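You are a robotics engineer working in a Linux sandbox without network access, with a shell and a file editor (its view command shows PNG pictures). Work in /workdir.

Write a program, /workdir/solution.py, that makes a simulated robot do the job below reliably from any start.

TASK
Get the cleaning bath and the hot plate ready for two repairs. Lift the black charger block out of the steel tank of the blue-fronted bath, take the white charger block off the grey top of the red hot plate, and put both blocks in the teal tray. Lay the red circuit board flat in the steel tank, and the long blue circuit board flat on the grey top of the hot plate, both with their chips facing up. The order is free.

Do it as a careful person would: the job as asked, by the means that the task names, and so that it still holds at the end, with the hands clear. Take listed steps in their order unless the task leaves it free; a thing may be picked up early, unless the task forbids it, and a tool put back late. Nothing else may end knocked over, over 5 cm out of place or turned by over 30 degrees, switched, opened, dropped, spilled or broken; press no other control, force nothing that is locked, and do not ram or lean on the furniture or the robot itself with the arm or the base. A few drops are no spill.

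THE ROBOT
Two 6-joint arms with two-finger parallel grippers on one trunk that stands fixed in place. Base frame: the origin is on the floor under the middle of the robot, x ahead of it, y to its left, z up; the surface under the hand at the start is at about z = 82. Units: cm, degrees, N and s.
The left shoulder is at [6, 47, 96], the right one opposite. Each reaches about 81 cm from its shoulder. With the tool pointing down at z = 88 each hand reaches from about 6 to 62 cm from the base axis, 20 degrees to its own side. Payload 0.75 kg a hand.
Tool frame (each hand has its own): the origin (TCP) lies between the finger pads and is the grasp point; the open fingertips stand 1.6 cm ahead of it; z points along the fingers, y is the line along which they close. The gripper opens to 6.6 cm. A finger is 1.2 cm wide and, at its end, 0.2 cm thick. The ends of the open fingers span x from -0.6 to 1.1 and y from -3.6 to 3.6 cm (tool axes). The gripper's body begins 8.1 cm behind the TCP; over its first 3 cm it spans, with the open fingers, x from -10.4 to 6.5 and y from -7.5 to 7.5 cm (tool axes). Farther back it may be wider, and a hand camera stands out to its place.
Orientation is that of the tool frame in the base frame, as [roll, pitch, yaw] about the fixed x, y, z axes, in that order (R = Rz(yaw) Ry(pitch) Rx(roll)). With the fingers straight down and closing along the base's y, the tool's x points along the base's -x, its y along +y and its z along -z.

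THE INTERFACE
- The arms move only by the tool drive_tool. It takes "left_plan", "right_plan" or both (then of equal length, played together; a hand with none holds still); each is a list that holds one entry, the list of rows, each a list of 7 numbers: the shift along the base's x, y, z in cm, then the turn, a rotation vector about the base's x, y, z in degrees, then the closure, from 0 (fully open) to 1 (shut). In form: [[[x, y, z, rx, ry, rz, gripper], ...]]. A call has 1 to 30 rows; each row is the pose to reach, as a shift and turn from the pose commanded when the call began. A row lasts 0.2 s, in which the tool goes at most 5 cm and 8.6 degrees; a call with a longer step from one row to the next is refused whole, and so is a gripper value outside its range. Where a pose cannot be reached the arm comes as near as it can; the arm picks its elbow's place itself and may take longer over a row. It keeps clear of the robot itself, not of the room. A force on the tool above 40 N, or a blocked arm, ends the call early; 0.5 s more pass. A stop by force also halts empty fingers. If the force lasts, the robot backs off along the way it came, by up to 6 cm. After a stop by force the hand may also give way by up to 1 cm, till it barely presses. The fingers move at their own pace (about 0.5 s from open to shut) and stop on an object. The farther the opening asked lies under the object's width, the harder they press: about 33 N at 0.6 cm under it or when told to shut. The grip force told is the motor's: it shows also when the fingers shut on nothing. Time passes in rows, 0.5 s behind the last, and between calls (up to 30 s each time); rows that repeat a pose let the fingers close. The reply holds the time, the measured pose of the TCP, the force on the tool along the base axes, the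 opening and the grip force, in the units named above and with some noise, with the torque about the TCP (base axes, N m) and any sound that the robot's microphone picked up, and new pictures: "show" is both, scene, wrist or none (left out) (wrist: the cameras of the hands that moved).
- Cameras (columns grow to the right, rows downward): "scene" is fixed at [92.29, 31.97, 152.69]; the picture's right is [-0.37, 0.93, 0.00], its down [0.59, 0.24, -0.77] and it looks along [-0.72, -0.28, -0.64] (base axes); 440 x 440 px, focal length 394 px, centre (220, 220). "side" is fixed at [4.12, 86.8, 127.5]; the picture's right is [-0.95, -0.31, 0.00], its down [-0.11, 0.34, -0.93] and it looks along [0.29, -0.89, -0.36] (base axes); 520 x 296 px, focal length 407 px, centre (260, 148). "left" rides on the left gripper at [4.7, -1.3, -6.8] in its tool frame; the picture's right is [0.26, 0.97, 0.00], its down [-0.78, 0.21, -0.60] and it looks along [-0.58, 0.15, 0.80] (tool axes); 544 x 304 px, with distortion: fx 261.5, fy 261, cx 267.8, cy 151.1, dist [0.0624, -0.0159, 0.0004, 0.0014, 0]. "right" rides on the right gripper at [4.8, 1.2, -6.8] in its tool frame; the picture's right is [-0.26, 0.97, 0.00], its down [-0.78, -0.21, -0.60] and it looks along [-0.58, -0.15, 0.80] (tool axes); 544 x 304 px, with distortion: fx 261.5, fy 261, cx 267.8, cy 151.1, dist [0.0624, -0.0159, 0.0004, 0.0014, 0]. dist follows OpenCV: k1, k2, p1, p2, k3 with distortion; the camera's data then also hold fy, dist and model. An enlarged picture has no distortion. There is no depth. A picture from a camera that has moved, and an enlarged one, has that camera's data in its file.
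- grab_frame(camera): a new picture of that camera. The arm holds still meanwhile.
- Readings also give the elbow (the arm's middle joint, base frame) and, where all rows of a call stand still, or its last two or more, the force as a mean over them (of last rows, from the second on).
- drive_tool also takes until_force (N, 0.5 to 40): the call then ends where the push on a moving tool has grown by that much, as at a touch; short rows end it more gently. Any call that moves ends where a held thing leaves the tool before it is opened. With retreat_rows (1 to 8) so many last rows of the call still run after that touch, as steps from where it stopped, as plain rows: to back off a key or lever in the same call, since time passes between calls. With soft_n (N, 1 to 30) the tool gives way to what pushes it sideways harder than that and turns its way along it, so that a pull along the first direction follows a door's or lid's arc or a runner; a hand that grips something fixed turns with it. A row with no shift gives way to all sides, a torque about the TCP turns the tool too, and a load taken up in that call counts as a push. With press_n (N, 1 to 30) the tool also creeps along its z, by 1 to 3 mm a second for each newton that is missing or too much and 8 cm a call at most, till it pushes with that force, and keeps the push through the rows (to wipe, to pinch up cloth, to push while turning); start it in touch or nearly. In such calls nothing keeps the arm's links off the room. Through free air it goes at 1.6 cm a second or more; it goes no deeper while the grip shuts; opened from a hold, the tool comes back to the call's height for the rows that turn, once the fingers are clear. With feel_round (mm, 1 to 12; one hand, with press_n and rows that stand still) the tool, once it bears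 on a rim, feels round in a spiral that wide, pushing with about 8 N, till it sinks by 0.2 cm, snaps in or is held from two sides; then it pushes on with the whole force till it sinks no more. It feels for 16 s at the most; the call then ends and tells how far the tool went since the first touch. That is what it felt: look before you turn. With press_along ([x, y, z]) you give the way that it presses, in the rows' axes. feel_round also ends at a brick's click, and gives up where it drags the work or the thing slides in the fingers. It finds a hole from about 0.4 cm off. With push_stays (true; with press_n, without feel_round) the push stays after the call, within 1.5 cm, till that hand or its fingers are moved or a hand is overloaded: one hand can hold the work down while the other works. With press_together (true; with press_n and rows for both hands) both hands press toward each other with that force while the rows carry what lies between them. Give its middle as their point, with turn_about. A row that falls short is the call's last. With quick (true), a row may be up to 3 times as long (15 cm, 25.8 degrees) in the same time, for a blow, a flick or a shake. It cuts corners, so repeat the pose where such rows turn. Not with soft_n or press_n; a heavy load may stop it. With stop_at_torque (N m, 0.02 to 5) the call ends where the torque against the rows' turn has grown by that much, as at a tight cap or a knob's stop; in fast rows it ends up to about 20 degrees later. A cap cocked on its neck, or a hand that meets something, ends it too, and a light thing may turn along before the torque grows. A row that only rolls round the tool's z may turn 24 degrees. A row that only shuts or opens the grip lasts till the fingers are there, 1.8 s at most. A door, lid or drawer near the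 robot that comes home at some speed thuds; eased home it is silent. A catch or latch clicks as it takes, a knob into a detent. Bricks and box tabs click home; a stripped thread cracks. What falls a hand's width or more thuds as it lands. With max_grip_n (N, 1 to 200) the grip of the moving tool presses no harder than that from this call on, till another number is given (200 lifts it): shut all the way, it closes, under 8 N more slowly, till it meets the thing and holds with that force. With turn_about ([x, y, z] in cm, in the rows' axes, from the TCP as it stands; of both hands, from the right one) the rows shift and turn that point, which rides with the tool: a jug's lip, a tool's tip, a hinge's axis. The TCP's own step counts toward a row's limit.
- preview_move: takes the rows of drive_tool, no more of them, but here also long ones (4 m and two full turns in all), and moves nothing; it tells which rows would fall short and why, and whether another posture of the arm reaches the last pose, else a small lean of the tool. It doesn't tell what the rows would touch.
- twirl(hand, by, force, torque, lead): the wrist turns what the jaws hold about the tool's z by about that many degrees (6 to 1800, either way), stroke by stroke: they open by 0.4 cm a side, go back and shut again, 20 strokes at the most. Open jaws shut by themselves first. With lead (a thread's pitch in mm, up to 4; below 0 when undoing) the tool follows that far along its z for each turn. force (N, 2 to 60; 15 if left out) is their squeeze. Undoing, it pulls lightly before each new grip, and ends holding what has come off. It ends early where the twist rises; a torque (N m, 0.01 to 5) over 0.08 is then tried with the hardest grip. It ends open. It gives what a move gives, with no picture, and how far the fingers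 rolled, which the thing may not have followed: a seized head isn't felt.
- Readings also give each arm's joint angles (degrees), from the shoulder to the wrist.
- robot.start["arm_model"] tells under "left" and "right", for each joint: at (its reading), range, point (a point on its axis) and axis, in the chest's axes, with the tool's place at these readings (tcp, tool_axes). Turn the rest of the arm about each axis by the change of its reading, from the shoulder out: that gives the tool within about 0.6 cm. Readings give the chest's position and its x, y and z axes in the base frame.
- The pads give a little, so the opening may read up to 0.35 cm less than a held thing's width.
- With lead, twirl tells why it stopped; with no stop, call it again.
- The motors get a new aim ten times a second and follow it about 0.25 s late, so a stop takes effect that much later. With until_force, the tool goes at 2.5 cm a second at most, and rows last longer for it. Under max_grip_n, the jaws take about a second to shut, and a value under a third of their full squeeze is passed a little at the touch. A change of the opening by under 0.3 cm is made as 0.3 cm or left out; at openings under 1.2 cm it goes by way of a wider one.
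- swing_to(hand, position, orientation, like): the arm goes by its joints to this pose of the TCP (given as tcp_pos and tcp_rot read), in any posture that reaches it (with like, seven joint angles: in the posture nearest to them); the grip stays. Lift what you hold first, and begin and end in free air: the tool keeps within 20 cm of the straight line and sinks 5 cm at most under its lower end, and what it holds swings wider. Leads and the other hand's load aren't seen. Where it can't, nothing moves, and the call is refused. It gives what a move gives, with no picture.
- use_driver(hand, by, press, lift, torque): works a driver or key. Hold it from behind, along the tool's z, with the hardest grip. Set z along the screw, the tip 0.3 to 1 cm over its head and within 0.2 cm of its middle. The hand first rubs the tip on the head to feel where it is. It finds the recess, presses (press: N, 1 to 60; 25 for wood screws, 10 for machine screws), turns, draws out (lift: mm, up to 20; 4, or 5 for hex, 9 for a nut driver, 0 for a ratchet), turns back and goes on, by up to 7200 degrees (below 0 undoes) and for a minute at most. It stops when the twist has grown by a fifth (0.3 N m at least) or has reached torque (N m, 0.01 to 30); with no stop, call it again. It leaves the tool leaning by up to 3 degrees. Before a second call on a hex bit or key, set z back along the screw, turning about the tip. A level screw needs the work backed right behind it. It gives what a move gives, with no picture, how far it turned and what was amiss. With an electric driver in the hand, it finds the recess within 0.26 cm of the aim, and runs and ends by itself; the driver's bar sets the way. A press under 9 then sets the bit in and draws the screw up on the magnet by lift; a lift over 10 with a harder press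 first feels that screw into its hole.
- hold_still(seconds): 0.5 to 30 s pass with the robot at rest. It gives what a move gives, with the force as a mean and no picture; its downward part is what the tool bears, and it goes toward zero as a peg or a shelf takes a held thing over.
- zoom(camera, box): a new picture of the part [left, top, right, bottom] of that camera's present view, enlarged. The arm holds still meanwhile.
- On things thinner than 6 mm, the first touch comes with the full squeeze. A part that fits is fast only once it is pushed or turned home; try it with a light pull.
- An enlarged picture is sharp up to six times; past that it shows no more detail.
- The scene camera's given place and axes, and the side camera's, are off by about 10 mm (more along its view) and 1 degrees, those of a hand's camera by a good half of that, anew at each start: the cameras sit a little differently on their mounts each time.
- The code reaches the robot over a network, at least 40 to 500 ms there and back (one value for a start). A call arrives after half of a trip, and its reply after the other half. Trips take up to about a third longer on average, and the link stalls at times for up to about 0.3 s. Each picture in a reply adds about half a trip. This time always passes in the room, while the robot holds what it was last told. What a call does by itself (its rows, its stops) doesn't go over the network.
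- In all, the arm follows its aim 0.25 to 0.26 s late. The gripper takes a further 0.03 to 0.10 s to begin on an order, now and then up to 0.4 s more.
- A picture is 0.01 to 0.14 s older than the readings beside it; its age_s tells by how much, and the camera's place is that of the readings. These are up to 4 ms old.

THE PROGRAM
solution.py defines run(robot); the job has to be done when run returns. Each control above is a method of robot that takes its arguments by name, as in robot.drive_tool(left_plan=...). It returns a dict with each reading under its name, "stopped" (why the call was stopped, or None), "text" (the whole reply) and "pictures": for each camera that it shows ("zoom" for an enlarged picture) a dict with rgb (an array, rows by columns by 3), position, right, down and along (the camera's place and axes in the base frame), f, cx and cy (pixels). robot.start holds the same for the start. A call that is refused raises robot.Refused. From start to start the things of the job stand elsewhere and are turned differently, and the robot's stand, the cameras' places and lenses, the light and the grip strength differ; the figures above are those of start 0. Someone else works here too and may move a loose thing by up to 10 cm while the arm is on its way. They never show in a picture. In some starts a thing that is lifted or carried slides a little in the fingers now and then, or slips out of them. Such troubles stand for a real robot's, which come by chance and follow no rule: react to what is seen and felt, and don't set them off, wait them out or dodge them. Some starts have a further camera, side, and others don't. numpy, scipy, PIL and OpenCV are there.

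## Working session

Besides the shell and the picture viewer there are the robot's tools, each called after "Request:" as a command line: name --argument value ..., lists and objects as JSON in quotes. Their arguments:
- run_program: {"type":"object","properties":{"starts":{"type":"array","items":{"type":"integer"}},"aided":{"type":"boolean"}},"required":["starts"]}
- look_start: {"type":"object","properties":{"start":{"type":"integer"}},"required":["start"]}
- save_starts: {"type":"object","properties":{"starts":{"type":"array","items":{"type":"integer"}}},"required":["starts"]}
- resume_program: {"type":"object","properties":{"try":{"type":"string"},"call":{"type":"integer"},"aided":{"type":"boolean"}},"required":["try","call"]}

Start 0 reads:
clock: 0.0
left_tcp_pos: [31.56, 16.21, 106.97]
left_tcp_rot: [179.6, -0.3, 180.0]
left_force: [0.0, -0.3, 0.7]
left_ft_torque: [0.03, 0.05, -0.01]
left_finger_gap: 6.6
left_finger_force: 0.1
left_joint angles: [50.3, 8.4, 0.0, 77.6, 0.0, 94.6, 50.3]
left_elbow: [12.59, 39.11, 124.81]
right_tcp_pos: [34.17, -9.15, 103.07]
right_tcp_rot: [-179.3, -0.5, -179.9]
right_force: [-0.2, -0.5, 0.6]
right_ft_torque: [-0.05, -0.05, -0.02]
right_finger_gap: 6.6
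right_finger_force: 0.0
right_joint angles: [53.3, 23.8, 0.0, 62.4, 0.0, 94.6, 53.2]
right_elbow: [16.48, -32.9, 121.0]
chest position: [0.02, 0.02, 96.0]
chest axes: [[1.0, 0.0, 0.0], [0.0, 1.0, 0.0], [0.0, 0.0, 1.0]]
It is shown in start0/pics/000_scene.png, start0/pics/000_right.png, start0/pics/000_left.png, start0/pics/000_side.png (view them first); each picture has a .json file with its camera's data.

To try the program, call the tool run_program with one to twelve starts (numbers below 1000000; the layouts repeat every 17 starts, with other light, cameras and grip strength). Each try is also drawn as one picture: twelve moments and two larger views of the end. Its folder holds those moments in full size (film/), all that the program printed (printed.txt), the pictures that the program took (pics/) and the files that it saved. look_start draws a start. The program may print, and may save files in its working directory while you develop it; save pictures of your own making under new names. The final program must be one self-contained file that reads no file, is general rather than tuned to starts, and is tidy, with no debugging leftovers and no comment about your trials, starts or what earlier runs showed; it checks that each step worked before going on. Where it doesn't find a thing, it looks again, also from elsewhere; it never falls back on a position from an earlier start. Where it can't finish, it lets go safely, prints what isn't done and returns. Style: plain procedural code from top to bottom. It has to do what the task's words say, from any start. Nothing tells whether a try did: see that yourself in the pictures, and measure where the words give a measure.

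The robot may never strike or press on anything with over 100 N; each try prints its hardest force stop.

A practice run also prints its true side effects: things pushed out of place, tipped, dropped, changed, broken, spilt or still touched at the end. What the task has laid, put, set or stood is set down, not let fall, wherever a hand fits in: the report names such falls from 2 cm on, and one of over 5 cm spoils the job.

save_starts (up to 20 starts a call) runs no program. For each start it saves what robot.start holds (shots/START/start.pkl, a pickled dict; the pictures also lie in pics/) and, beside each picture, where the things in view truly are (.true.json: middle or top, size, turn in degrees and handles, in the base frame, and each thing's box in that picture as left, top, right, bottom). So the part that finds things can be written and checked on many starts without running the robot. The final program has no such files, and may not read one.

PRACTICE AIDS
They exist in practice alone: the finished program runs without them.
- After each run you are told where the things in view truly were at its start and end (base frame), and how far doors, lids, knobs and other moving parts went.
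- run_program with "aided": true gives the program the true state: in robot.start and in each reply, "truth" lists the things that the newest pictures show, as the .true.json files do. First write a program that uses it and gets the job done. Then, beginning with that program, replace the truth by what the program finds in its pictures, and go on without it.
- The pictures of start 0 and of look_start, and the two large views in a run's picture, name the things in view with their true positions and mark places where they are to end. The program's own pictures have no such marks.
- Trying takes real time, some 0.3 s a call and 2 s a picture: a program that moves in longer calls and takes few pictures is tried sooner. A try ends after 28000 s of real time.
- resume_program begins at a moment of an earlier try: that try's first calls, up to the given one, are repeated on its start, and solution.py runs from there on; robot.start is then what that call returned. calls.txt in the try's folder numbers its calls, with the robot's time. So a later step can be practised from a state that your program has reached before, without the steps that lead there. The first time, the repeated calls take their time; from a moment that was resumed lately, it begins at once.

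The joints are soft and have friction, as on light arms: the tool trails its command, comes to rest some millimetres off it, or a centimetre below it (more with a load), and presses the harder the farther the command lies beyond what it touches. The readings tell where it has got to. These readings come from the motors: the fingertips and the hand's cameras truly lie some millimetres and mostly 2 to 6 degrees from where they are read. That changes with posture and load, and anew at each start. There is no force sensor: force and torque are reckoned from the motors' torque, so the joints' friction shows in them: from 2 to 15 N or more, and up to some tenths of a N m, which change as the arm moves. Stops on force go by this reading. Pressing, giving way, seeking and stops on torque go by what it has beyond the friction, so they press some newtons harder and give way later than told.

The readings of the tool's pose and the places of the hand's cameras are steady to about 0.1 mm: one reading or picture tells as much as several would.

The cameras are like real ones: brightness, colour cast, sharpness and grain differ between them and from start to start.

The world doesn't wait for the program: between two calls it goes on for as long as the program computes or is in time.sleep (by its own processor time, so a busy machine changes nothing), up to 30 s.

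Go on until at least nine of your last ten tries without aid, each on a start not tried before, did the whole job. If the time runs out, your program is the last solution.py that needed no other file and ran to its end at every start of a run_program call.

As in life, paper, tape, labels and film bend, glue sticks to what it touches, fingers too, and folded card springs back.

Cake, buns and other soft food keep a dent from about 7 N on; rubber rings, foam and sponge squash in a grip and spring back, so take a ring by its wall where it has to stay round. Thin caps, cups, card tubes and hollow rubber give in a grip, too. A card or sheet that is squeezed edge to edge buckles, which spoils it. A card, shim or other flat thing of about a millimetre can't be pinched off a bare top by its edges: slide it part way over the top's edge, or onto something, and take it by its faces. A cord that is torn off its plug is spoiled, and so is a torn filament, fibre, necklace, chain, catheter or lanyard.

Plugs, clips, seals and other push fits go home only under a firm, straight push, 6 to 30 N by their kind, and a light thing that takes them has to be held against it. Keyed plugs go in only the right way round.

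```bash
cd /workdir; ls -laR . | head -50; cat start0/pics/*.json; nproc; python3 -c "import cv2, scipy, numpy, sys; print(cv2.__version__, scipy.__version__, numpy.__version__, sys.version)"; pip list 2>/dev/null
```

```text
.:
total 16
drwxr-xr-x  4 agent agent 4096 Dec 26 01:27 .
drwxr-xr-x 22 root  root  4096 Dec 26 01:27 ..
drwxr-xr-x  2 agent agent 4096 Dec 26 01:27 pics
drwxr-xr-x  3 agent agent 4096 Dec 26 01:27 start0

./pics:
total 8
drwxr-xr-x 2 agent agent 4096 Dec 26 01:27 .
drwxr-xr-x 4 agent agent 4096 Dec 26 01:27 ..

./start0:
total 12
drwxr-xr-x 3 agent agent 4096 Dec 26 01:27 .
drwxr-xr-x 4 agent agent 4096 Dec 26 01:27 ..
drwxr-xr-x 2 agent agent 4096 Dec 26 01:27 pics

./start0/pics:
total 1040
drwxr-xr-x 2 agent agent   4096 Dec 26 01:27 .
drwxr-xr-x 3 agent agent   4096 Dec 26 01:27 ..
-rw-r--r-- 1 agent agent    272 Jan  1  1970 000_left.json
-rw-r--r-- 1 agent agent 206652 Jan  1  1970 000_left.png
-rw-r--r-- 1 agent agent    274 Jan  1  1970 000_right.json
-rw-r--r-- 1 agent agent 239213 Jan  1  1970 000_right.png
-rw-r--r-- 1 agent agent    196 Jan  1  1970 000_scene.json
-rw-r--r-- 1 agent agent 339270 Jan  1  1970 000_scene.png
-rw-r--r-- 1 agent agent    193 Jan  1  1970 000_side.json
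-rw-r--r-- 1 agent agent 247047 Jan  1  1970 000_side.png
{"position": [26.84, 15.0, 113.74], "right": [-0.2551, 0.9669, 0.008], "down": [0.7793, 0.2007, 0.5937], "along": [0.5724, 0.1577, -0.8046], "f": 261.5, "cx": 267.8, "cy": 151.1, "fy": 261.0, "dist": [0.0624, -0.0159, 0.0004, 0.0014, 0], "model": "radial", "age_s": 0.033}{"position": [29.4, -7.68, 109.74], "right": [0.2547, 0.967, -0.0132], "down": [0.7814, -0.1977, 0.5919], "along": [0.5697, -0.1611, -0.8059], "f": 261.5, "cx": 267.8, "cy": 151.1, "fy": 261.0, "dist": [0.0624, -0.0159, 0.0004, 0.0014, 0], "model": "radial", "age_s": 0.021}{"position": [92.29, 31.97, 152.69], "right": [-0.3692, 0.9294, 0.0], "down": [0.5928, 0.2355, -0.7701], "along": [-0.7157, -0.2843, -0.6379], "f": 393.7, "cx": 220.0, "cy": 220.0, "age_s": 0.043}{"position": [4.12, 86.8, 127.5], "right": [-0.9512, -0.3087, 0.0], "down": [-0.1117, 0.344, -0.9323], "along": [0.2878, -0.8868, -0.3617], "f": 406.6, "cx": 260.0, "cy": 148.0, "age_s": 0.023}2
4.12.0 1.16.1 2.3.5 3.13.15 (main, Aug  5 2026, 12:25:43) [GCC 15.3.0]
```

View /workdir/start0/pics/000_scene.png

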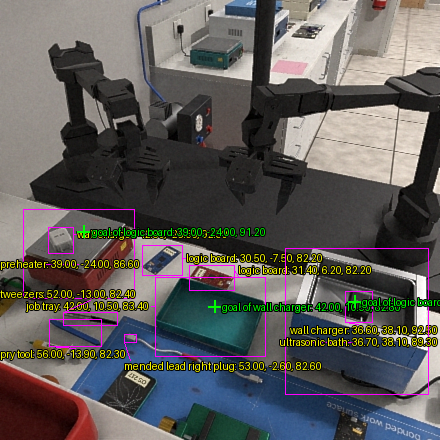

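View /workdir/start0/pics/000_right.png

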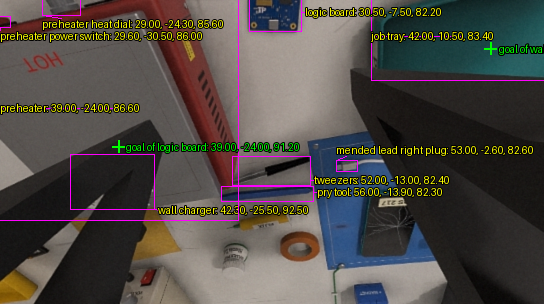

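View /workdir/start0/pics/000_left.png

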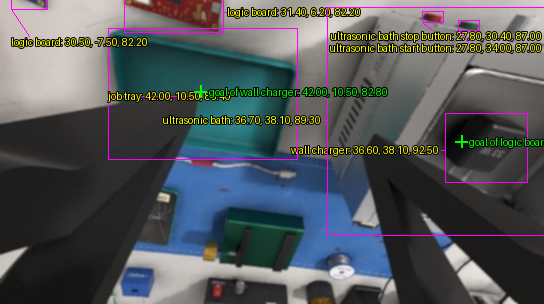

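View /workdir/start0/pics/000_side.png

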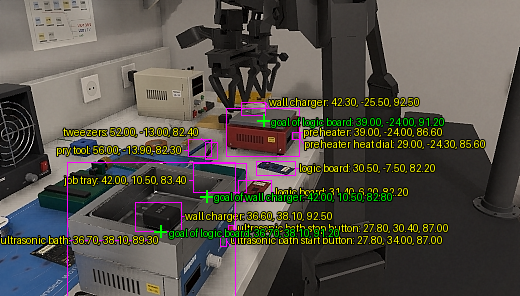

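Request:
save_starts --starts '[0,1,2,3,4,5,6,7,8,9,10,11,12,13,14,15,16]'

```text
shots/0: start.pkl, pics/000_scene.true.json, pics/000_right.true.json, pics/000_left.true.json, pics/000_side.true.json
shots/1: start.pkl, pics/000_scene.true.json, pics/000_right.true.json, pics/000_left.true.json, pics/000_side.true.json
shots/2: start.pkl, pics/000_scene.true.json, pics/000_right.true.json, pics/000_left.true.json, pics/000_side.true.json
shots/3: start.pkl, pics/000_scene.true.json, pics/000_right.true.json, pics/000_left.true.json, pics/000_side.true.json
shots/4: start.pkl, pics/000_scene.true.json, pics/000_right.true.json, pics/000_left.true.json, pics/000_side.true.json
shots/5: start.pkl, pics/000_scene.true.json, pics/000_right.true.json, pics/000_left.true.json, pics/000_side.true.json
shots/6: start.pkl, pics/000_scene.true.json, pics/000_right.true.json, pics/000_left.true.json, pics/000_side.true.json
shots/7: start.pkl, pics/000_scene.true.json, pics/000_right.true.json, pics/000_left.true.json, pics/000_side.true.json
shots/8: start.pkl, pics/000_scene.true.json, pics/000_right.true.json, pics/000_left.true.json, pics/000_side.true.json
shots/9: start.pkl, pics/000_scene.true.json, pics/000_right.true.json, pics/000_left.true.json, pics/000_side.true.json
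shots/10: start.pkl, pics/000_scene.true.json, pics/000_right.true.json, pics/000_left.true.json, pics/000_side.true.json
shots/11: start.pkl, pics/000_scene.true.json, pics/000_right.true.json, pics/000_left.true.json, pics/000_side.true.json
shots/12: start.pkl, pics/000_scene.true.json, pics/000_right.true.json, pics/000_left.true.json, pics/000_side.true.json
shots/13: start.pkl, pics/000_scene.true.json, pics/000_right.true.json, pics/000_left.true.json, pics/000_side.true.json
shots/14: start.pkl, pics/000_scene.true.json, pics/000_right.true.json, pics/000_left.true.json, pics/000_side.true.json
shots/15: start.pkl, pics/000_scene.true.json, pics/000_right.true.json, pics/000_left.true.json, pics/000_side.true.json
shots/16: start.pkl, pics/000_scene.true.json, pics/000_right.true.json, pics/000_left.true.json, pics/000_side.true.json
```

```bash
cd /workdir; ls shots/0 shots/0/pics; cat shots/0/pics/000_scene.true.json; echo; python3 -c "
import pickle
s=pickle.load(open('shots/0/start.pkl','rb'))
for k,v in s.items():
    if k=='pictures':
        for c,p in v.items(): print(c,{a:(b if a!='rgb' else b.shape) for a,b in p.items()})
    else: print(k,repr(v))
"
```

```text
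shots/0:
pics
start.pkl

shots/0/pics:
000_left.json
000_left.png
000_left.true.json
000_right.json
000_right.png
000_right.true.json
000_scene.json
000_scene.png
000_scene.true.json
000_side.json
000_side.png
000_side.true.json
{"time_s": 0.0, "things": [{"name": "wall charger", "centre": [36.6, 38.1, 92.5], "size": [4.0, 5.2, 2.6], "yaw": -92.0, "tilt": 2, "foot_top_z": [91.1, 93.9], "box": [345, 291, 372, 322]}, {"name": "job tray", "centre": [42.0, 10.5, 83.4], "size": [13.0, 20.0, 2.5], "yaw": 2.0, "tilt": 1, "foot_top_z": [82.0, 84.7], "box": [155, 277, 265, 356]}, {"name": "wall charger", "centre": [42.3, -25.5, 92.5], "size": [4.0, 5.2, 2.6], "yaw": -34.0, "tilt": 0, "foot_top_z": [91.2, 93.8], "box": [48, 227, 73, 253]}, {"name": "logic board", "centre": [31.4, 6.2, 82.2], "size": [4.6, 9.6, 0.5], "yaw": 177.0, "tilt": 0, "foot_top_z": [82.0, 82.5], "box": [189, 265, 234, 290]}, {"name": "ultrasonic bath tank", "top": [36.7, 38.1, 91.2], "size": [16.4, 12.4], "yaw": -90.0}, {"name": "logic board", "centre": [30.5, -7.5, 82.2], "size": [4.6, 9.6, 0.5], "yaw": 76.0, "tilt": 0, "foot_top_z": [82.0, 82.5], "box": [142, 245, 182, 275]}, {"name": "preheater plate", "top": [39.0, -24.0, 91.2], "size": [13.0, 14.0], "yaw": -90.0}, {"name": "preheater", "centre": [39.0, -24.0, 86.6], "size": [17.0, 18.0, 9.2], "yaw": -90.0, "tilt": 0, "foot_top_z": [82.0, 91.2], "box": [23, 209, 134, 298]}, {"name": "preheater heat dial", "centre": [29.0, -24.3, 85.6], "handles": [[28.8, -24.3, 85.6]], "moves": "turns", "axis": [1.0, 0.0, 0.0], "pivot": [30.0, -24.3, 85.6], "now": 0.0, "shut_open": [0.0, 240.0]}, {"name": "ultrasonic bath stop button", "centre": [27.8, 30.4, 87.0], "handles": [[27.5, 30.4, 87.0]], "moves": "slides", "axis": [1.0, 0.0, 0.03], "now": -0.0, "shut_open": [0.0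, 0.3]}, {"name": "ultrasonic bath start button", "centre": [27.8, 34.0, 87.0], "handles": [[27.5, 34.0, 87.0]], "moves": "slides", "axis": [1.0, 0.0, 0.03], "now": -0.0, "shut_open": [0.0, 0.3]}, {"name": "tweezers", "centre": [52.0, -13.0, 82.4], "size": [12.0, 1.0, 0.9], "yaw": -80.0, "tilt": 0, "foot_top_z": [82.0, 82.9], "box": [63, 312, 117, 325]}, {"name": "preheater power switch", "centre": [29.6, -30.5, 86.0], "handles": [[29.2, -30.5, 86.0]], "moves": "turns", "axis": [0.0, 1.0, 0.0], "pivot": [29.8, -30.5, 86.1], "now": -12.0, "shut_open": [-12.0, 12.0]}, {"name": "mended lead right plug", "centre": [53.0, -2.6, 82.6], "size": [2.4, 1.1, 0.8], "yaw": -88.0, "tilt": 0, "foot_top_z": [82.2, 83.0], "box": [124, 334, 136, 342]}, {"name": "ultrasonic bath", "centre": [36.7, 38.1, 89.3], "size": [21.5, 17.5, 14.0], "yaw": -90.0, "tilt": 2, "foot_top_z": [82.0, 96.6], "box": [285, 248, 428, 394]}, {"name": "pry tool", "centre": [56.0, -13.9, 82.3], "size": [13.3, 1.2, 0.7], "yaw": -94.0, "tilt": 0, "foot_top_z": [82.0, 82.7], "box": [49, 319, 101, 346]}]}
stopped None
text 'clock: 0.0\nleft_tcp_pos: [31.56, 16.21, 106.97]\nleft_tcp_rot: [179.6, -0.3, 180.0]\nleft_force: [0.0, -0.3, 0.7]\nleft_ft_torque: [0.03, 0.05, -0.01]\nleft_finger_gap: 6.6\nleft_finger_force: 0.1\nleft_joint angles: [50.3, 8.4, 0.0, 77.6, 0.0, 94.6, 50.3]\nleft_elbow: [12.59, 39.11, 124.81]\nright_tcp_pos: [34.17, -9.15, 103.07]\nright_tcp_rot: [-179.3, -0.5, -179.9]\nright_force: [-0.2, -0.5, 0.6]\nright_ft_torque: [-0.05, -0.05, -0.02]\nright_finger_gap: 6.6\nright_finger_force: 0.0\nright_joint angles: [53.3, 23.8, 0.0, 62.4, 0.0, 94.6, 53.2]\nright_elbow: [16.48, -32.9, 121.0]\nchest position: [0.02, 0.02, 96.0]\nchest axes: [[1.0, 0.0, 0.0], [0.0, 1.0, 0.0], [0.0, 0.0, 1.0]]'
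clock 0.0
left_tcp_pos [31.56, 16.21, 106.97]
left_tcp_rot [179.6, -0.3, 180.0]
left_force [0.0, -0.3, 0.7]
left_ft_torque [0.03, 0.05, -0.01]
left_finger_gap 6.6
left_finger_force 0.1
left_joint angles [50.3, 8.4, 0.0, 77.6, 0.0, 94.6, 50.3]
left_elbow [12.59, 39.11, 124.81]
right_tcp_pos [34.17, -9.15, 103.07]
right_tcp_rot [-179.3, -0.5, -179.9]
right_force [-0.2, -0.5, 0.6]
right_ft_torque [-0.05, -0.05, -0.02]
right_finger_gap 6.6
right_finger_force 0.0
right_joint angles [53.3, 23.8, 0.0, 62.4, 0.0, 94.6, 53.2]
right_elbow [16.48, -32.9, 121.0]
chest position [0.02, 0.02, 96.0]
chest axes [[1.0, 0.0, 0.0], [0.0, 1.0, 0.0], [0.0, 0.0, 1.0]]
scene {'position': array([ 92.29,  31.97, 152.69]), 'right': array([-0.3692,  0.9294,  0.    ]), 'down': array([ 0.5928,  0.2355, -0.7701]), 'along': array([-0.7157, -0.2843, -0.6379]), 'f': 393.7, 'cx': 220.0, 'cy': 220.0, 'age_s': 0.043, 'rgb': (440, 440, 3)}
right {'position': array([ 29.4 ,  -7.68, 109.74]), 'right': array([ 0.2547,  0.967 , -0.0132]), 'down': array([ 0.7814, -0.1977,  0.5919]), 'along': array([ 0.5697, -0.1611, -0.8059]), 'f': 261.5, 'cx': 267.8, 'cy': 151.1, 'fy': 261.0, 'dist': array([ 0.0624, -0.0159,  0.0004,  0.0014,  0.    ]), 'model': 'radial', 'age_s': 0.021, 'rgb': (304, 544, 3)}
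left {'position': array([ 26.84,  15.  , 113.74]), 'right': array([-0.2551,  0.9669,  0.008 ]), 'down': array([0.7793, 0.2007, 0.5937]), 'along': array([ 0.5724,  0.1577, -0.8046]), 'f': 261.5, 'cx': 267.8, 'cy': 151.1, 'fy': 261.0, 'dist': array([ 0.0624, -0.0159,  0.0004,  0.0014,  0.    ]), 'model': 'radial', 'age_s': 0.033, 'rgb': (304, 544, 3)}
side {'position': array([  4.12,  86.8 , 127.5 ]), 'right': array([-0.9512, -0.3087,  0.    ]), 'down': array([-0.1117,  0.344 , -0.9323]), 'along': array([ 0.2878, -0.8868, -0.3617]), 'f': 406.6, 'cx': 260.0, 'cy': 148.0, 'age_s': 0.023, 'rgb': (296, 520, 3)}
arm_model {'left': {'at': [50.3, 8.37, 0.0, 77.57, 0.04, 94.55, 50.3], 'range': [[-175.0, 175.0], [-104.0, 70.0], [0.0, 0.0], [2.0, 178.0], [-175.0, 175.0], [-105.0, 126.0], [-175.0, 175.0]], 'point': [[6.0, 47.0, -4.8], [6.0, 47.0, 0.0], [6.0, 47.0, 0.0], [12.55, 39.11, 28.81], [25.3, 23.75, 30.23], [31.67, 16.08, 30.93], [31.6, 16.15, 20.46]], 'axis': [[0.0, 0.0, -1.0], [0.7695, 0.6387, 0.0], [0.0, 0.0, 0.0], [0.7695, 0.6387, 0.0], [-0.6371, 0.7675, -0.0707], [0.7695, 0.6387, -0.0007], [0.0061, -0.0063, 1.0]], 'slides': [False, False, False, False, False, False, False], 'tcp': [31.55, 16.21, 10.96], 'tool_axes': [[-1.0, -0.0006, 0.0053], [-0.0006, 1.0, 0.0063], [-0.0053, 0.0063, -1.0]]}, 'right': {'at': [53.34, 23.8, 0.0, 62.41, 0.03, 94.64, 53.15], 'range': [[-175.0, 175.0], [-104.0, 70.0], [0.0, 0.0], [2.0, 178.0], [-175.0, 175.0], [-105.0, 126.0], [-175.0, 175.0]], 'point': [[6.0, -47.0, -4.81], [6.0, -47.0, 0.0], [6.0, -47.0, 0.0], [16.48, -32.92, 25.05], [28.4, -16.91, 26.37], [34.35, -8.9, 27.03], [34.26, -9.02, 16.56]], 'axis': [[0.0, 0.0, 1.0], [-0.8022, 0.5971, 0.0], [0.0, 0.0, 0.0], [-0.8022, 0.5971, 0.0], [0.5957, 0.8004, 0.0662], [-0.8022, 0.597, 0.0005],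 [-0.0093, -0.0115, -0.9999]], 'slides': [False, False, False, False, False, False, False], 'tcp': [34.18, -9.13, 7.06], 'tool_axes': [[-1.0, -0.0025, 0.0085], [-0.0026, 0.9999, -0.0115], [-0.0085, -0.0115, -0.9999]]}}
```

```bash
cd /workdir; python3 -c "
import cv2, numpy as np
for g,rng in enumerate([range(0,6),range(6,12),range(12,17)]):
    ims=[cv2.resize(cv2.imread(f'shots/{i}/pics/000_scene.png'),None,fx=1.4,fy=1.4,interpolation=cv2.INTER_CUBIC) for i in rng]
    while len(ims)<6: ims.append(ims[0]*0)
    cv2.imwrite(f'/tmp/m{g}.png',np.vstack([np.hstack(ims[:3]),np.hstack(ims[3:])]))
"
```

```text
(no output)
```

View /tmp/m0.png

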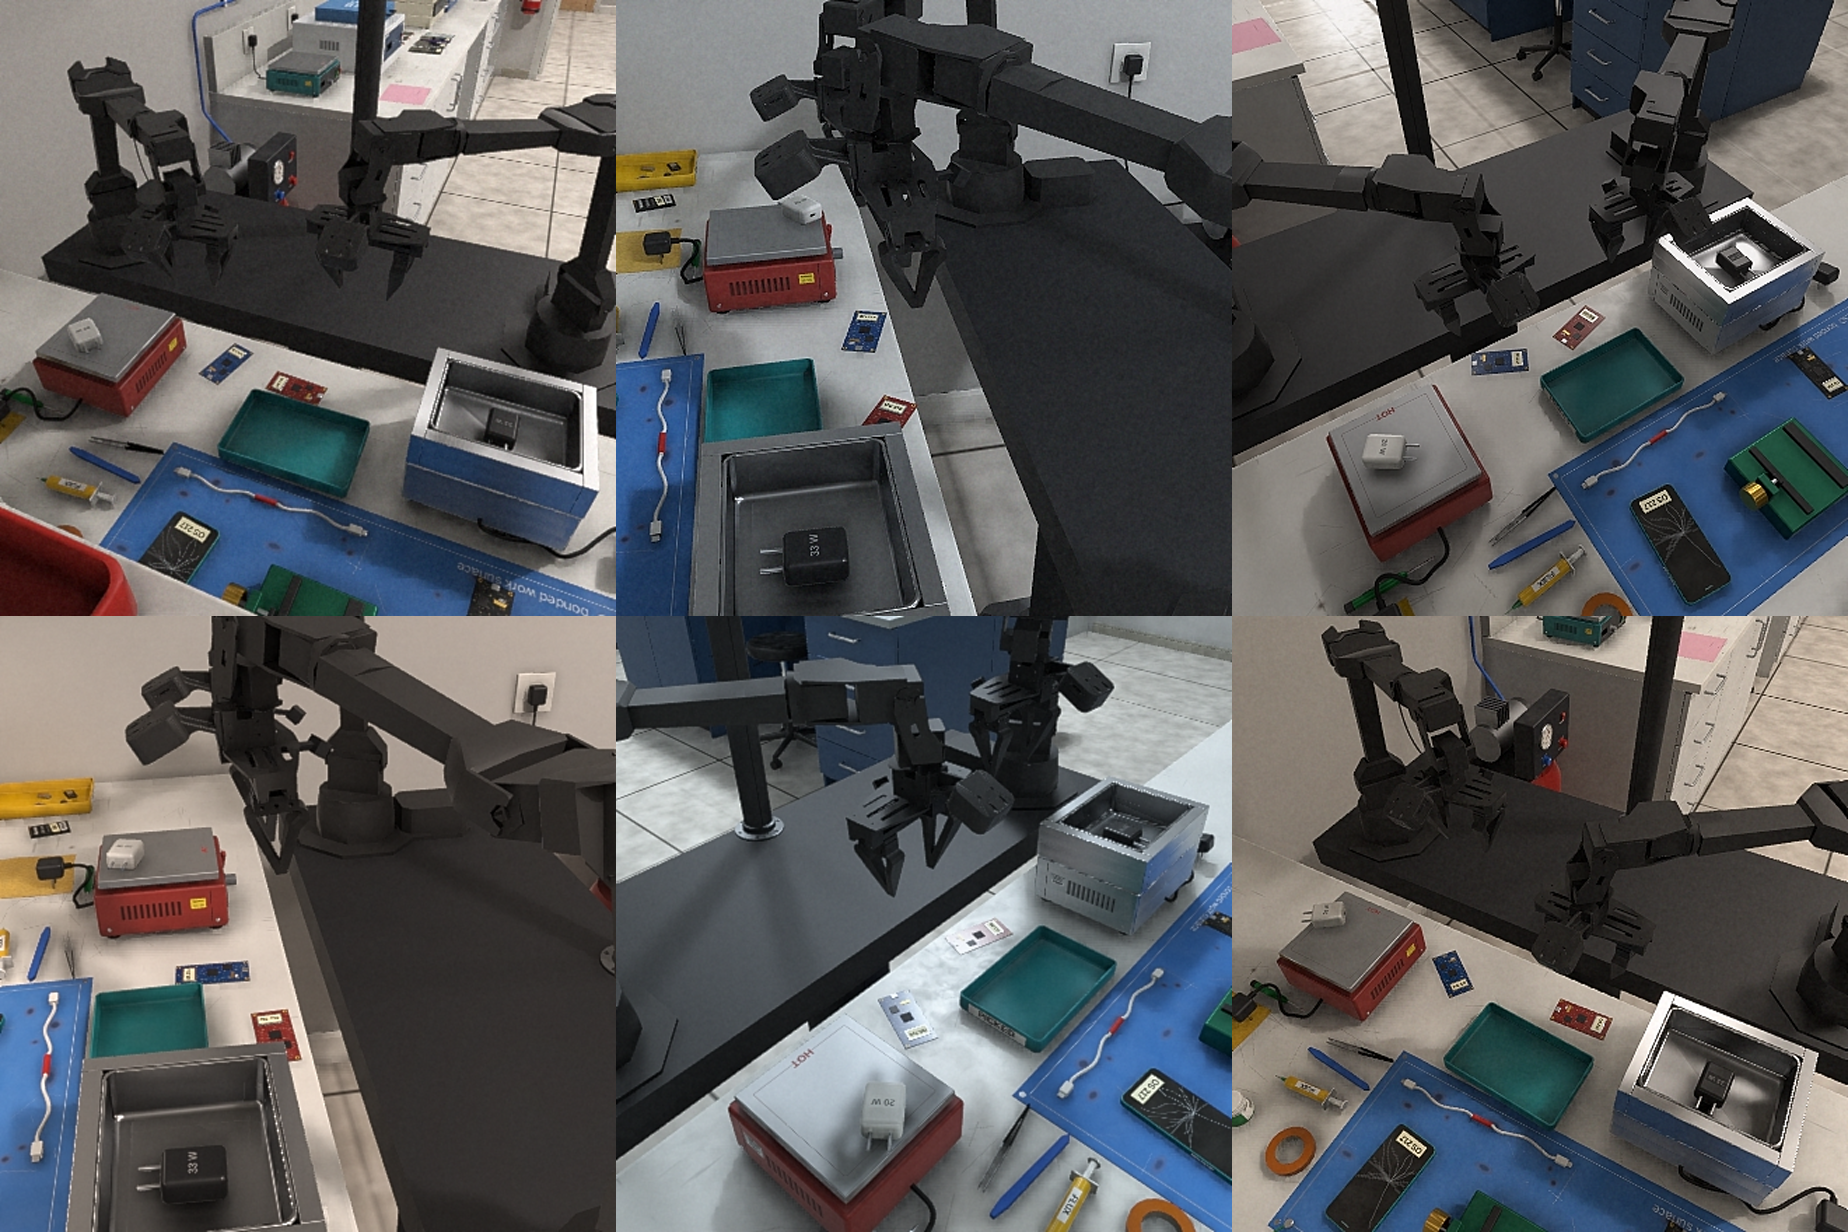

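View /tmp/m1.png

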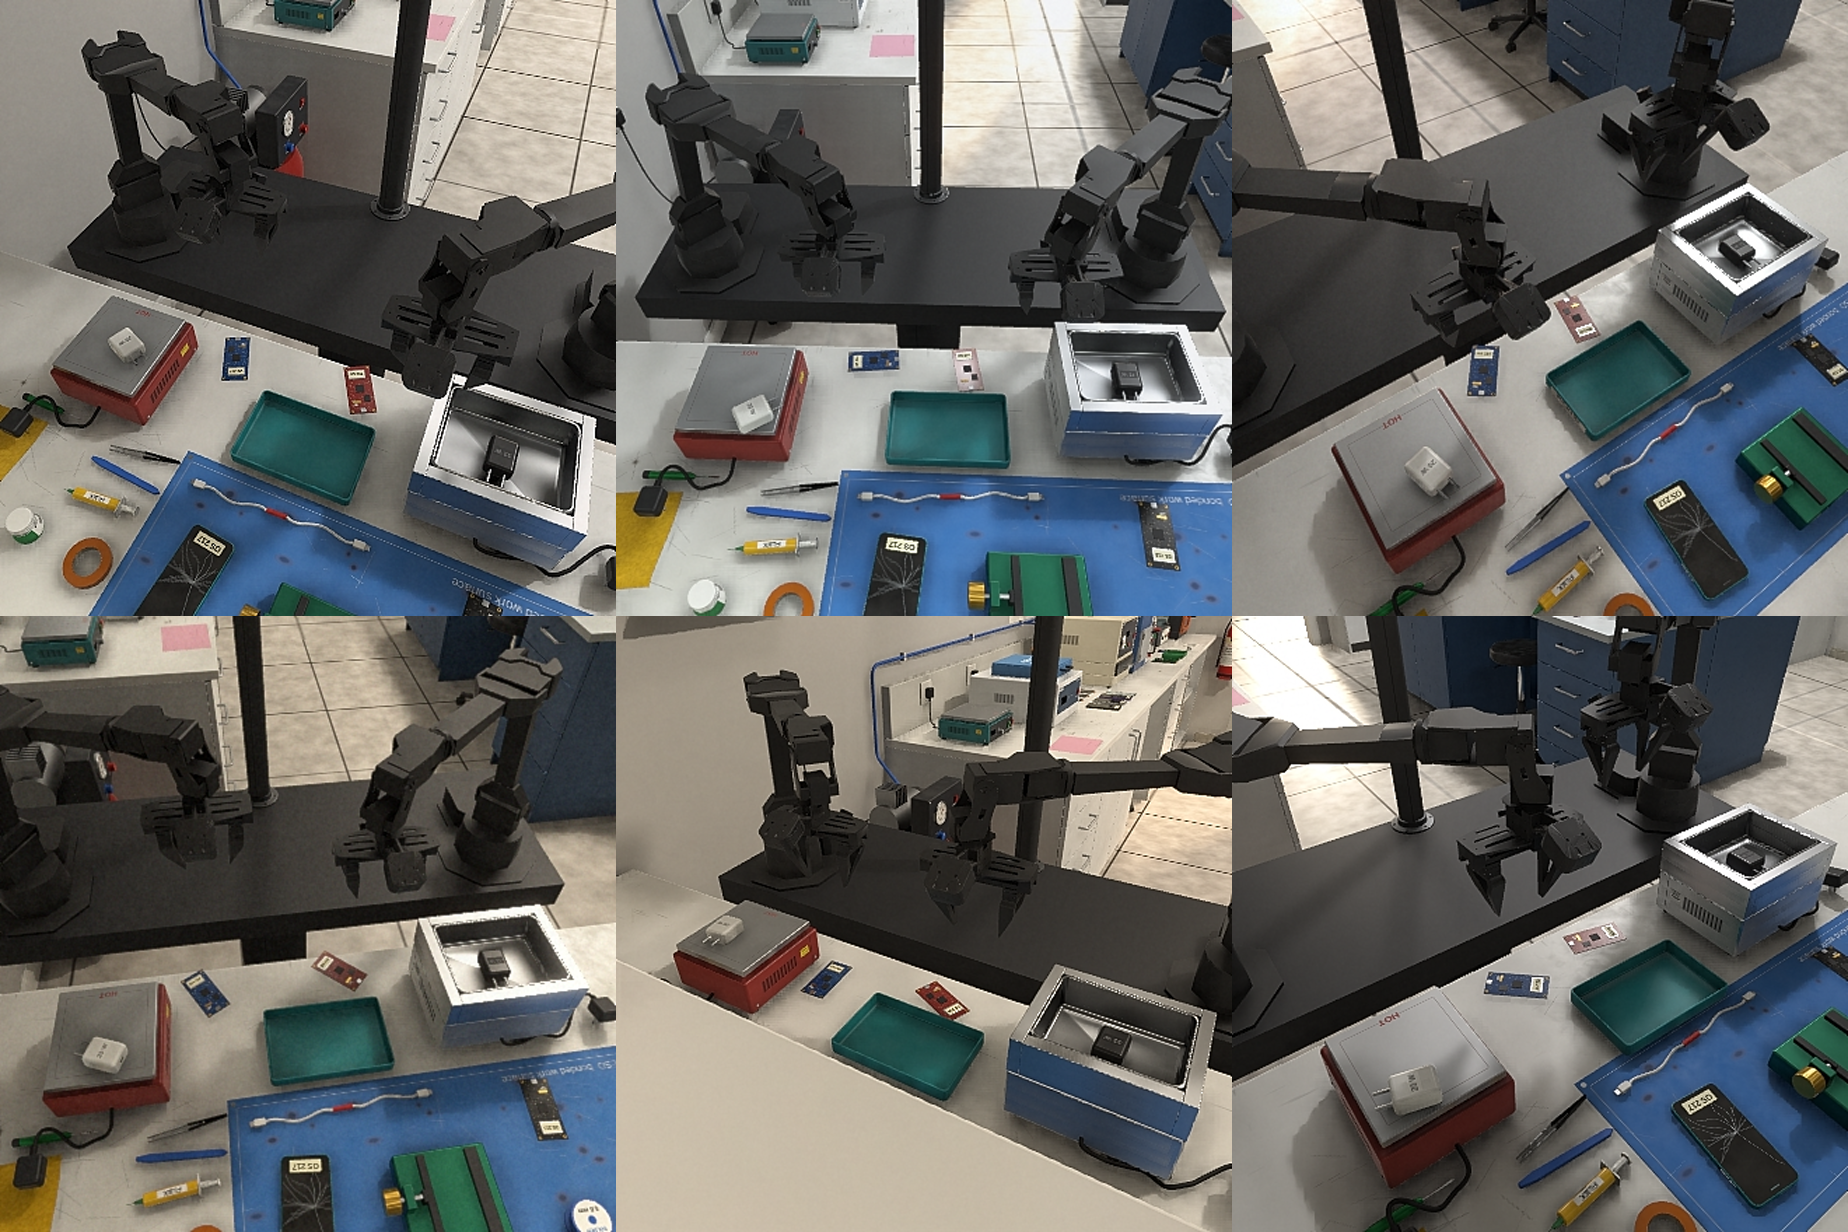

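View /tmp/m2.png

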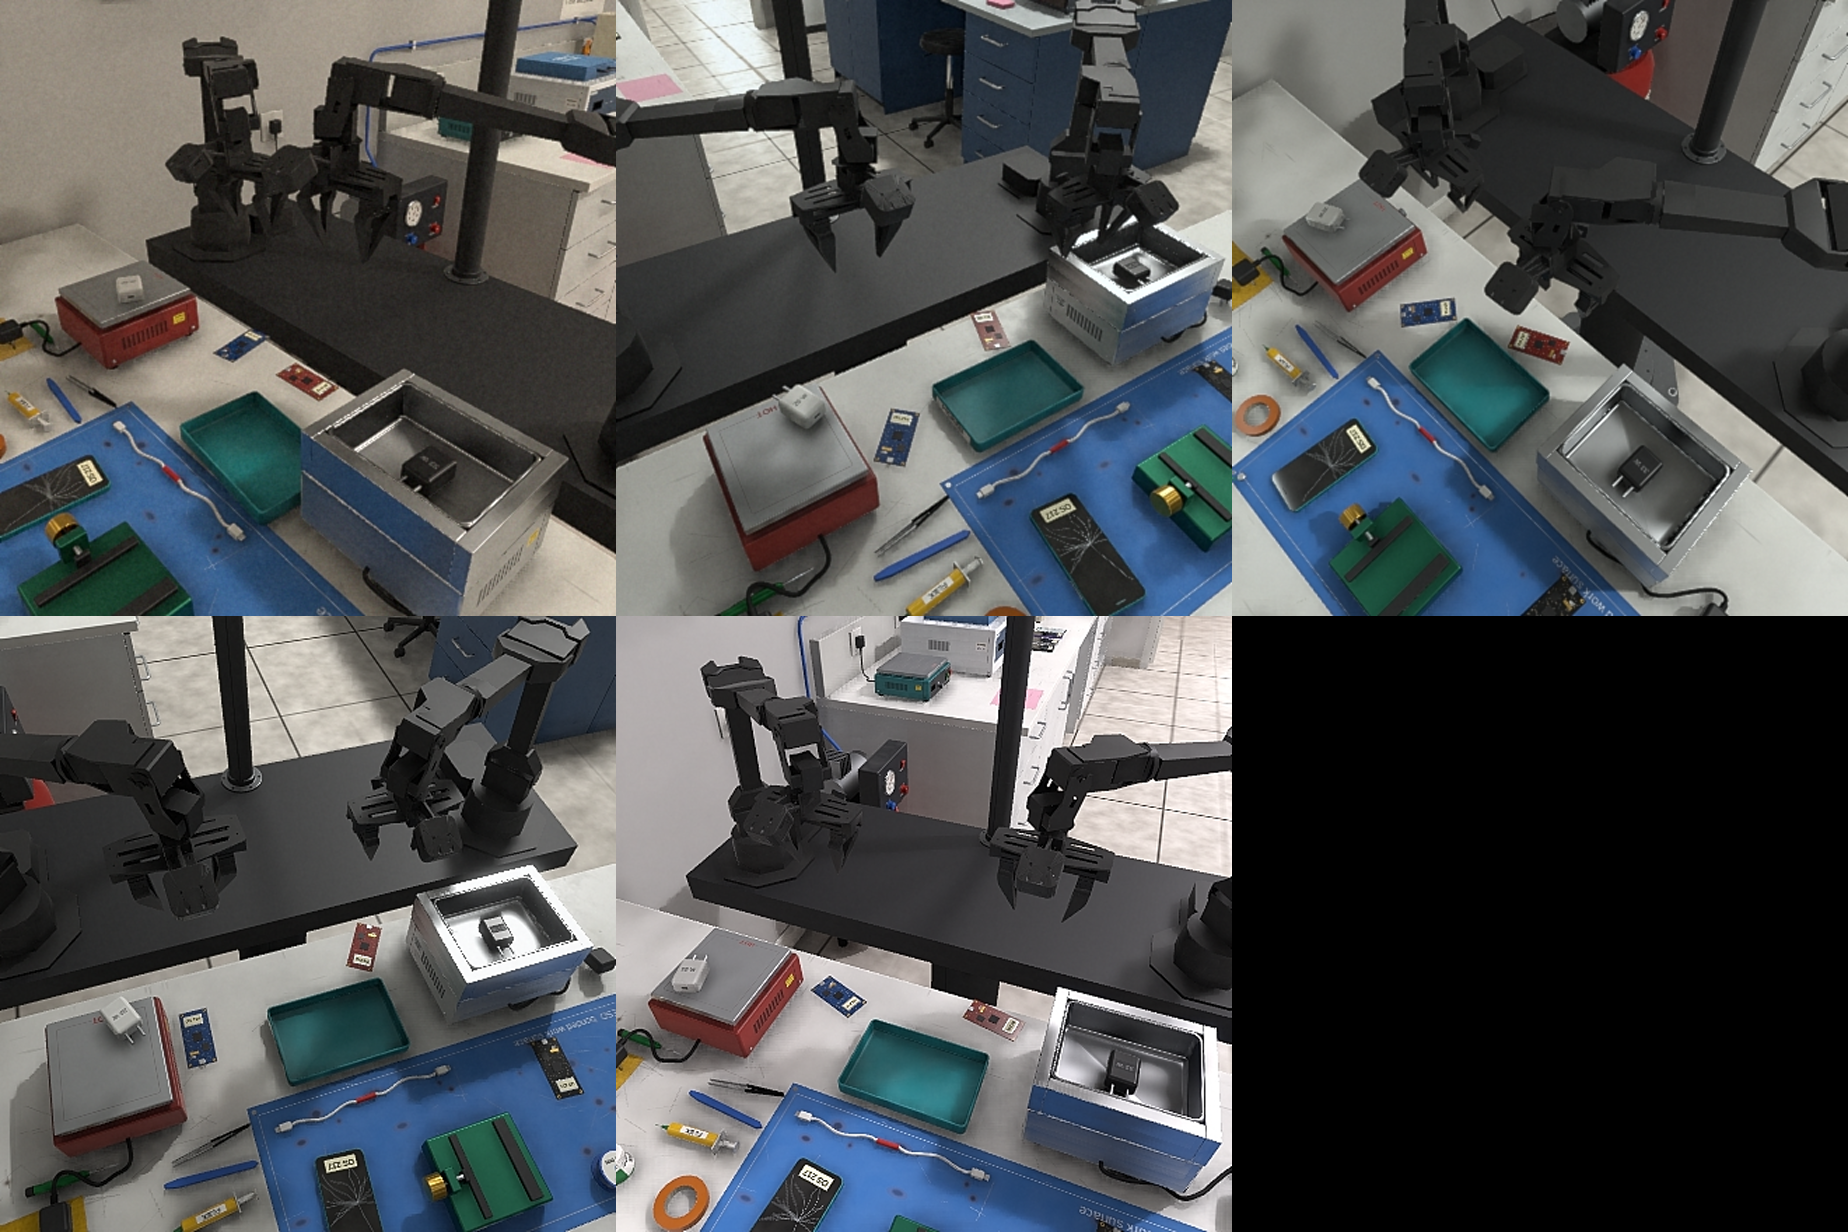

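```bash
cd /workdir; cat > /tmp/tr.py <<'E'
import json,glob,pickle
import numpy as np
for i in range(17):
    T={}
    for f in glob.glob(f'shots/{i}/pics/*.true.json'):
        for t in json.load(open(f))['things']:
            T[(t['name'],tuple(t.get('centre',t.get('top'))))]=t
    s=pickle.load(open(f'shots/{i}/start.pkl','rb'))
    print(i, list(s['pictures']), s['pictures']['scene']['position'], s['pictures']['scene']['f'],s['left_tcp_pos'],s['right_tcp_pos'],s['chest position'],s['chest axes'][0])
    print('   ','; '.join(f"{k[0].split()[-1]} {list(k[1])} {t.get('yaw')}"+(f" {t['size']}" if i<3 else '') for k,t in sorted(T.items()) if k[0] in('wall charger','job tray','logic board','ultrasonic bath tank','preheater plate')))
E
python3 /tmp/tr.py
```

```text
0 ['scene', 'right', 'left', 'side'] [ 92.29  31.97 152.69] 393.7 [31.56, 16.21, 106.97] [34.17, -9.15, 103.07] [0.02, 0.02, 96.0] [1.0, 0.0, 0.0]
    tray [42.0, 10.5, 83.4] 2.0 [13.0, 20.0, 2.5]; board [30.5, -7.5, 82.2] 76.0 [4.6, 9.6, 0.5]; board [31.4, 6.2, 82.2] 177.0 [4.6, 9.6, 0.5]; plate [39.0, -24.0, 91.2] -90.0 [13.0, 14.0]; tank [36.7, 38.1, 91.2] -90.0 [16.4, 12.4]; charger [36.6, 38.1, 92.5] -92.0 [4.0, 5.2, 2.6]; charger [42.3, -25.5, 92.5] -34.0 [4.0, 5.2, 2.6]
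1 ['scene', 'right', 'left', 'side'] [ 41.87  77.65 144.9 ] 565.1 [31.37, 16.48, 108.05] [32.08, -14.99, 103.21] [-0.01, -0.0, 96.01] [1.0, 0.0, 0.0]
    tray [46.0, 5.0, 83.2] 0.0 [13.0, 20.0, 2.5]; board [32.0, -12.8, 82.2] 161.0 [4.6, 9.6, 0.5]; board [32.4, 6.8, 82.2] 145.0 [4.6, 9.6, 0.5]; plate [44.0, -29.0, 91.2] -90.0 [13.0, 14.0]; tank [41.7, 33.1, 91.2] -90.0 [16.4, 12.4]; charger [38.5, -31.2, 92.5] -146.0 [4.0, 5.2, 2.6]; charger [41.6, 33.1, 92.5] -92.0 [4.0, 5.2, 2.6]
2 ['scene', 'right', 'left', 'side'] [ 79.14 -30.73 160.71] 405.0 [33.04, 12.81, 103.16] [32.87, -13.14, 103.2] [0.0, -0.01, 96.0] [1.0, 0.0, 0.0]
    tray [41.0, 5.0, 83.2] 0.0 [13.0, 20.0, 2.5]; board [27.2, -8.3, 82.2] -26.0 [4.6, 9.6, 0.5]; board [28.0, 7.5, 82.2] 18.0 [4.6, 9.6, 0.5]; plate [39.0, -29.0, 91.2] -90.0 [13.0, 14.0]; tank [36.7, 33.1, 91.2] -90.0 [16.4, 12.4]; charger [36.6, 33.1, 92.5] -92.0 [4.0, 5.2, 2.6]; charger [38.5, -31.1, 92.5] -33.0 [4.0, 5.2, 2.6]
3 ['scene', 'right', 'left', 'side'] [ 34.93  79.38 142.67] 580.1 [27.14, 10.28, 109.71] [26.72, -11.25, 107.45] [-0.01, 0.01, 95.99] [1.0, 0.0, 0.0]
    tray [41.0, 5.0, 83.2] 0.0; board [26.7, 4.4, 82.2] -179.0; board [33.1, -9.9, 82.2] -93.0; plate [39.0, -29.0, 91.2] -90.0; tank [36.7, 33.1, 91.2] -90.0; charger [36.6, 33.1, 92.5] -92.0; charger [43.4, -26.4, 92.5] -16.0
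4 ['scene', 'right', 'left', 'side'] [ 72.36 -59.84 146.6 ] 469.5 [28.0, 7.58, 109.87] [31.68, -15.86, 105.3] [0.01, -0.02, 96.0] [1.0, 0.0, 0.0]
    tray [41.0, 0.0, 83.2] 0.0; board [27.7, 3.7, 82.2] -18.0; board [31.0, -16.1, 82.2] -114.0; plate [39.0, -34.0, 91.2] -90.0; tank [36.7, 28.1, 91.2] -90.0; charger [36.6, 28.1, 92.5] -92.0; charger [44.0, -33.5, 92.5] -142.0
5 ['scene', 'right', 'left', 'side'] [ 78.86  29.08 163.4 ] 400.4 [33.11, 12.61, 103.19] [26.14, -12.54, 108.97] [0.01, 0.02, 96.02] [1.0, -0.0002, 0.0]
    tray [42.2, 5.8, 83.4] -4.0; board [29.8, 10.7, 82.2] 3.0; board [32.1, -13.7, 82.2] -36.0; plate [39.0, -29.0, 91.2] -90.0; tank [36.7, 33.0, 91.2] -90.0; charger [36.6, 33.1, 92.5] -92.0; charger [37.5, -34.0, 92.5] -144.0
6 ['scene', 'right', 'left', 'side'] [ 80.48  22.99 165.17] 402.4 [35.82, 21.66, 106.25] [26.87, -10.96, 109.05] [-0.03, -0.0, 95.99] [1.0, -0.0002, 0.0]
    tray [41.0, 5.0, 83.2] 0.0; board [27.0, 9.6, 82.2] 117.0; board [29.3, -13.4, 82.2] -66.0; board [57.0, 36.0, 82.4] -95.0; plate [39.0, -29.0, 91.2] -90.0; tank [36.7, 33.0, 91.2] -90.0; charger [36.6, 33.1, 92.5] -92.0; charger [40.1, -26.6, 92.5] -24.0
7 ['scene', 'right', 'left', 'side'] [ 93.41   3.62 161.13] 384.5 [36.85, 19.82, 103.23] [33.29, -12.09, 103.14] [-0.01, -0.01, 96.01] [1.0, 0.0, 0.0]
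    tray [46.0, 5.0, 83.2] 0.0; board [31.4, -9.1, 82.2] -175.0; board [32.8, 8.5, 82.2] 98.0; plate [44.0, -29.0, 91.2] -90.0; tank [41.7, 33.1, 91.2] -90.0; charger [41.6, 33.1, 92.5] -92.0; charger [50.0, -24.8, 92.5] 34.0
8 ['scene', 'right', 'left', 'side'] [ 72.86 -33.23 164.35] 413.2 [30.53, 18.01, 112.8] [32.32, -14.45, 103.22] [0.0, 0.01, 96.0] [1.0, -0.0002, 0.0]
    tray [41.0, 5.0, 83.2] 0.0; board [27.2, -11.9, 82.2] 54.0; board [27.2, 7.1, 82.2] -101.0; plate [39.0, -29.0, 91.2] -90.0; tank [36.7, 33.0, 91.2] -90.0; charger [36.6, 33.1, 92.5] -92.0; charger [42.0, -28.1, 92.5] -75.0
9 ['scene', 'right', 'left', 'side'] [ 88.82  -7.08 164.55] 392.7 [31.97, 15.33, 103.23] [26.87, -10.93, 108.37] [0.01, -0.01, 96.01] [1.0, 0.0, 0.0]
    tray [46.0, 5.0, 83.2] 0.0; board [31.8, 9.8, 82.2] 136.0; board [33.1, -14.8, 82.2] 120.0; plate [44.0, -29.0, 91.2] -90.0; tank [41.7, 33.1, 91.2] -90.0; charger [41.6, 33.1, 92.5] -92.0; charger [48.7, -28.1, 92.5] 157.0
10 ['scene', 'right', 'left', 'side'] [ 91.87  37.31 146.13] 399.6 [33.44, 11.74, 103.16] [32.14, -14.76, 103.2] [-0.02, -0.01, 96.0] [1.0, -0.0002, 0.0]
    tray [41.0, 5.0, 83.2] 0.0; board [29.1, 4.5, 82.2] -25.0; board [33.9, -16.2, 82.2] 93.0; plate [39.0, -29.0, 91.2] -90.0; tank [36.7, 33.0, 91.2] -90.0; charger [36.6, 33.1, 92.5] -92.0; charger [41.3, -30.8, 92.5] -84.0
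11 ['scene', 'right', 'left', 'side'] [ 82.04 -43.16 149.2 ] 424.8 [26.3, 12.31, 110.37] [33.95, -10.07, 103.09] [-0.01, 0.01, 96.01] [1.0, 0.0, 0.0]
    tray [43.3, 6.3, 83.4] 179.0; board [28.2, 8.6, 82.2] -13.0; board [29.6, -8.0, 82.2] -42.0; plate [39.0, -29.0, 91.2] -90.0; tank [36.7, 33.1, 91.2] -90.0; charger [36.6, 33.1, 92.5] -92.0; charger [44.3, -31.2, 92.5] 165.0
12 ['scene', 'right', 'left', 'side'] [ 78.77  59.06 141.28] 440.8 [27.01, 10.59, 108.83] [27.7, -8.71, 105.26] [-0.0, 0.0, 96.01] [1.0, -0.0002, 0.0]
    tray [42.2, 10.5, 83.4] -5.0; board [26.0, 2.6, 82.2] 3.0; board [27.1, -12.5, 82.2] 100.0; plate [39.0, -29.0, 91.2] -90.0; tank [36.7, 33.0, 91.2] -90.0; charger [36.6, 33.1, 92.5] -92.0; charger [39.5, -25.6, 92.5] 154.0
13 ['scene', 'right', 'left', 'side'] [ 84.96 -36.32 151.07] 414.4 [36.98, 19.61, 103.29] [26.42, -11.83, 106.84] [-0.01, -0.01, 95.99] [1.0, 0.0, 0.0]
    tray [41.0, 5.0, 83.2] 0.0; board [27.3, 11.6, 82.2] 71.0; board [38.8, -13.1, 82.2] 47.0; plate [39.0, -29.0, 91.2] -90.0; tank [36.7, 33.1, 91.2] -90.0; charger [35.1, -24.8, 92.5] 114.0; charger [36.6, 33.1, 92.5] -92.0
14 ['scene', 'right', 'left', 'side'] [ 65.91  38.98 171.5 ] 426.2 [33.63, 11.22, 103.15] [32.89, -13.08, 103.18] [0.01, -0.01, 96.02] [1.0, 0.0, 0.0]
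    tray [46.0, 5.0, 83.2] 0.0; board [34.1, 6.8, 82.2] -156.0; board [43.0, -11.4, 82.2] 53.0; plate [44.0, -29.0, 91.2] -90.0; tank [41.7, 33.1, 91.2] -90.0; charger [41.6, 33.1, 92.5] -92.0; charger [45.8, -32.5, 92.5] 24.0
15 ['scene', 'right', 'left', 'side'] [ 76.68 -18.29 169.26] 411.4 [26.51, 11.89, 106.92] [30.62, -17.86, 112.34] [0.01, -0.0, 96.0] [1.0, -0.0002, 0.0]
    tray [41.0, 0.0, 83.2] 0.0; board [26.9, 10.3, 82.2] -123.0; board [35.1, -21.6, 82.2] 88.0; plate [39.0, -34.0, 91.2] -90.0; tank [36.7, 28.0, 91.2] -90.0; charger [33.8, -31.0, 92.5] -65.0; charger [36.6, 28.1, 92.5] -92.0
16 ['scene', 'right', 'left', 'side'] [ 92.58  23.52 158.03] 391.3 [30.57, 17.96, 107.72] [31.81, -15.61, 108.28] [0.01, -0.0, 96.02] [1.0, 0.0, 0.0]
    tray [46.0, 5.0, 83.2] 0.0; board [31.1, 13.4, 82.2] -11.0; board [35.7, -13.5, 82.2] -20.0; plate [44.0, -29.0, 91.2] -90.0; tank [41.7, 33.1, 91.2] -90.0; charger [41.6, 33.1, 92.5] -92.0; charger [47.7, -32.0, 92.5] 108.0
```

```bash
cd /workdir; python3 -c "
import cv2, numpy as np
for g,rng in enumerate([range(0,4),range(4,8),range(8,12)]):
    rows=[np.hstack([cv2.imread(f'shots/{i}/pics/000_left.png'),cv2.imread(f'shots/{i}/pics/000_right.png'),cv2.resize(cv2.imread(f'shots/{i}/pics/000_side.png'),(544,304))]) for i in rng]
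    cv2.imwrite(f'/tmp/w{g}.png',np.vstack(rows))
"
```

```text
(no output)
```

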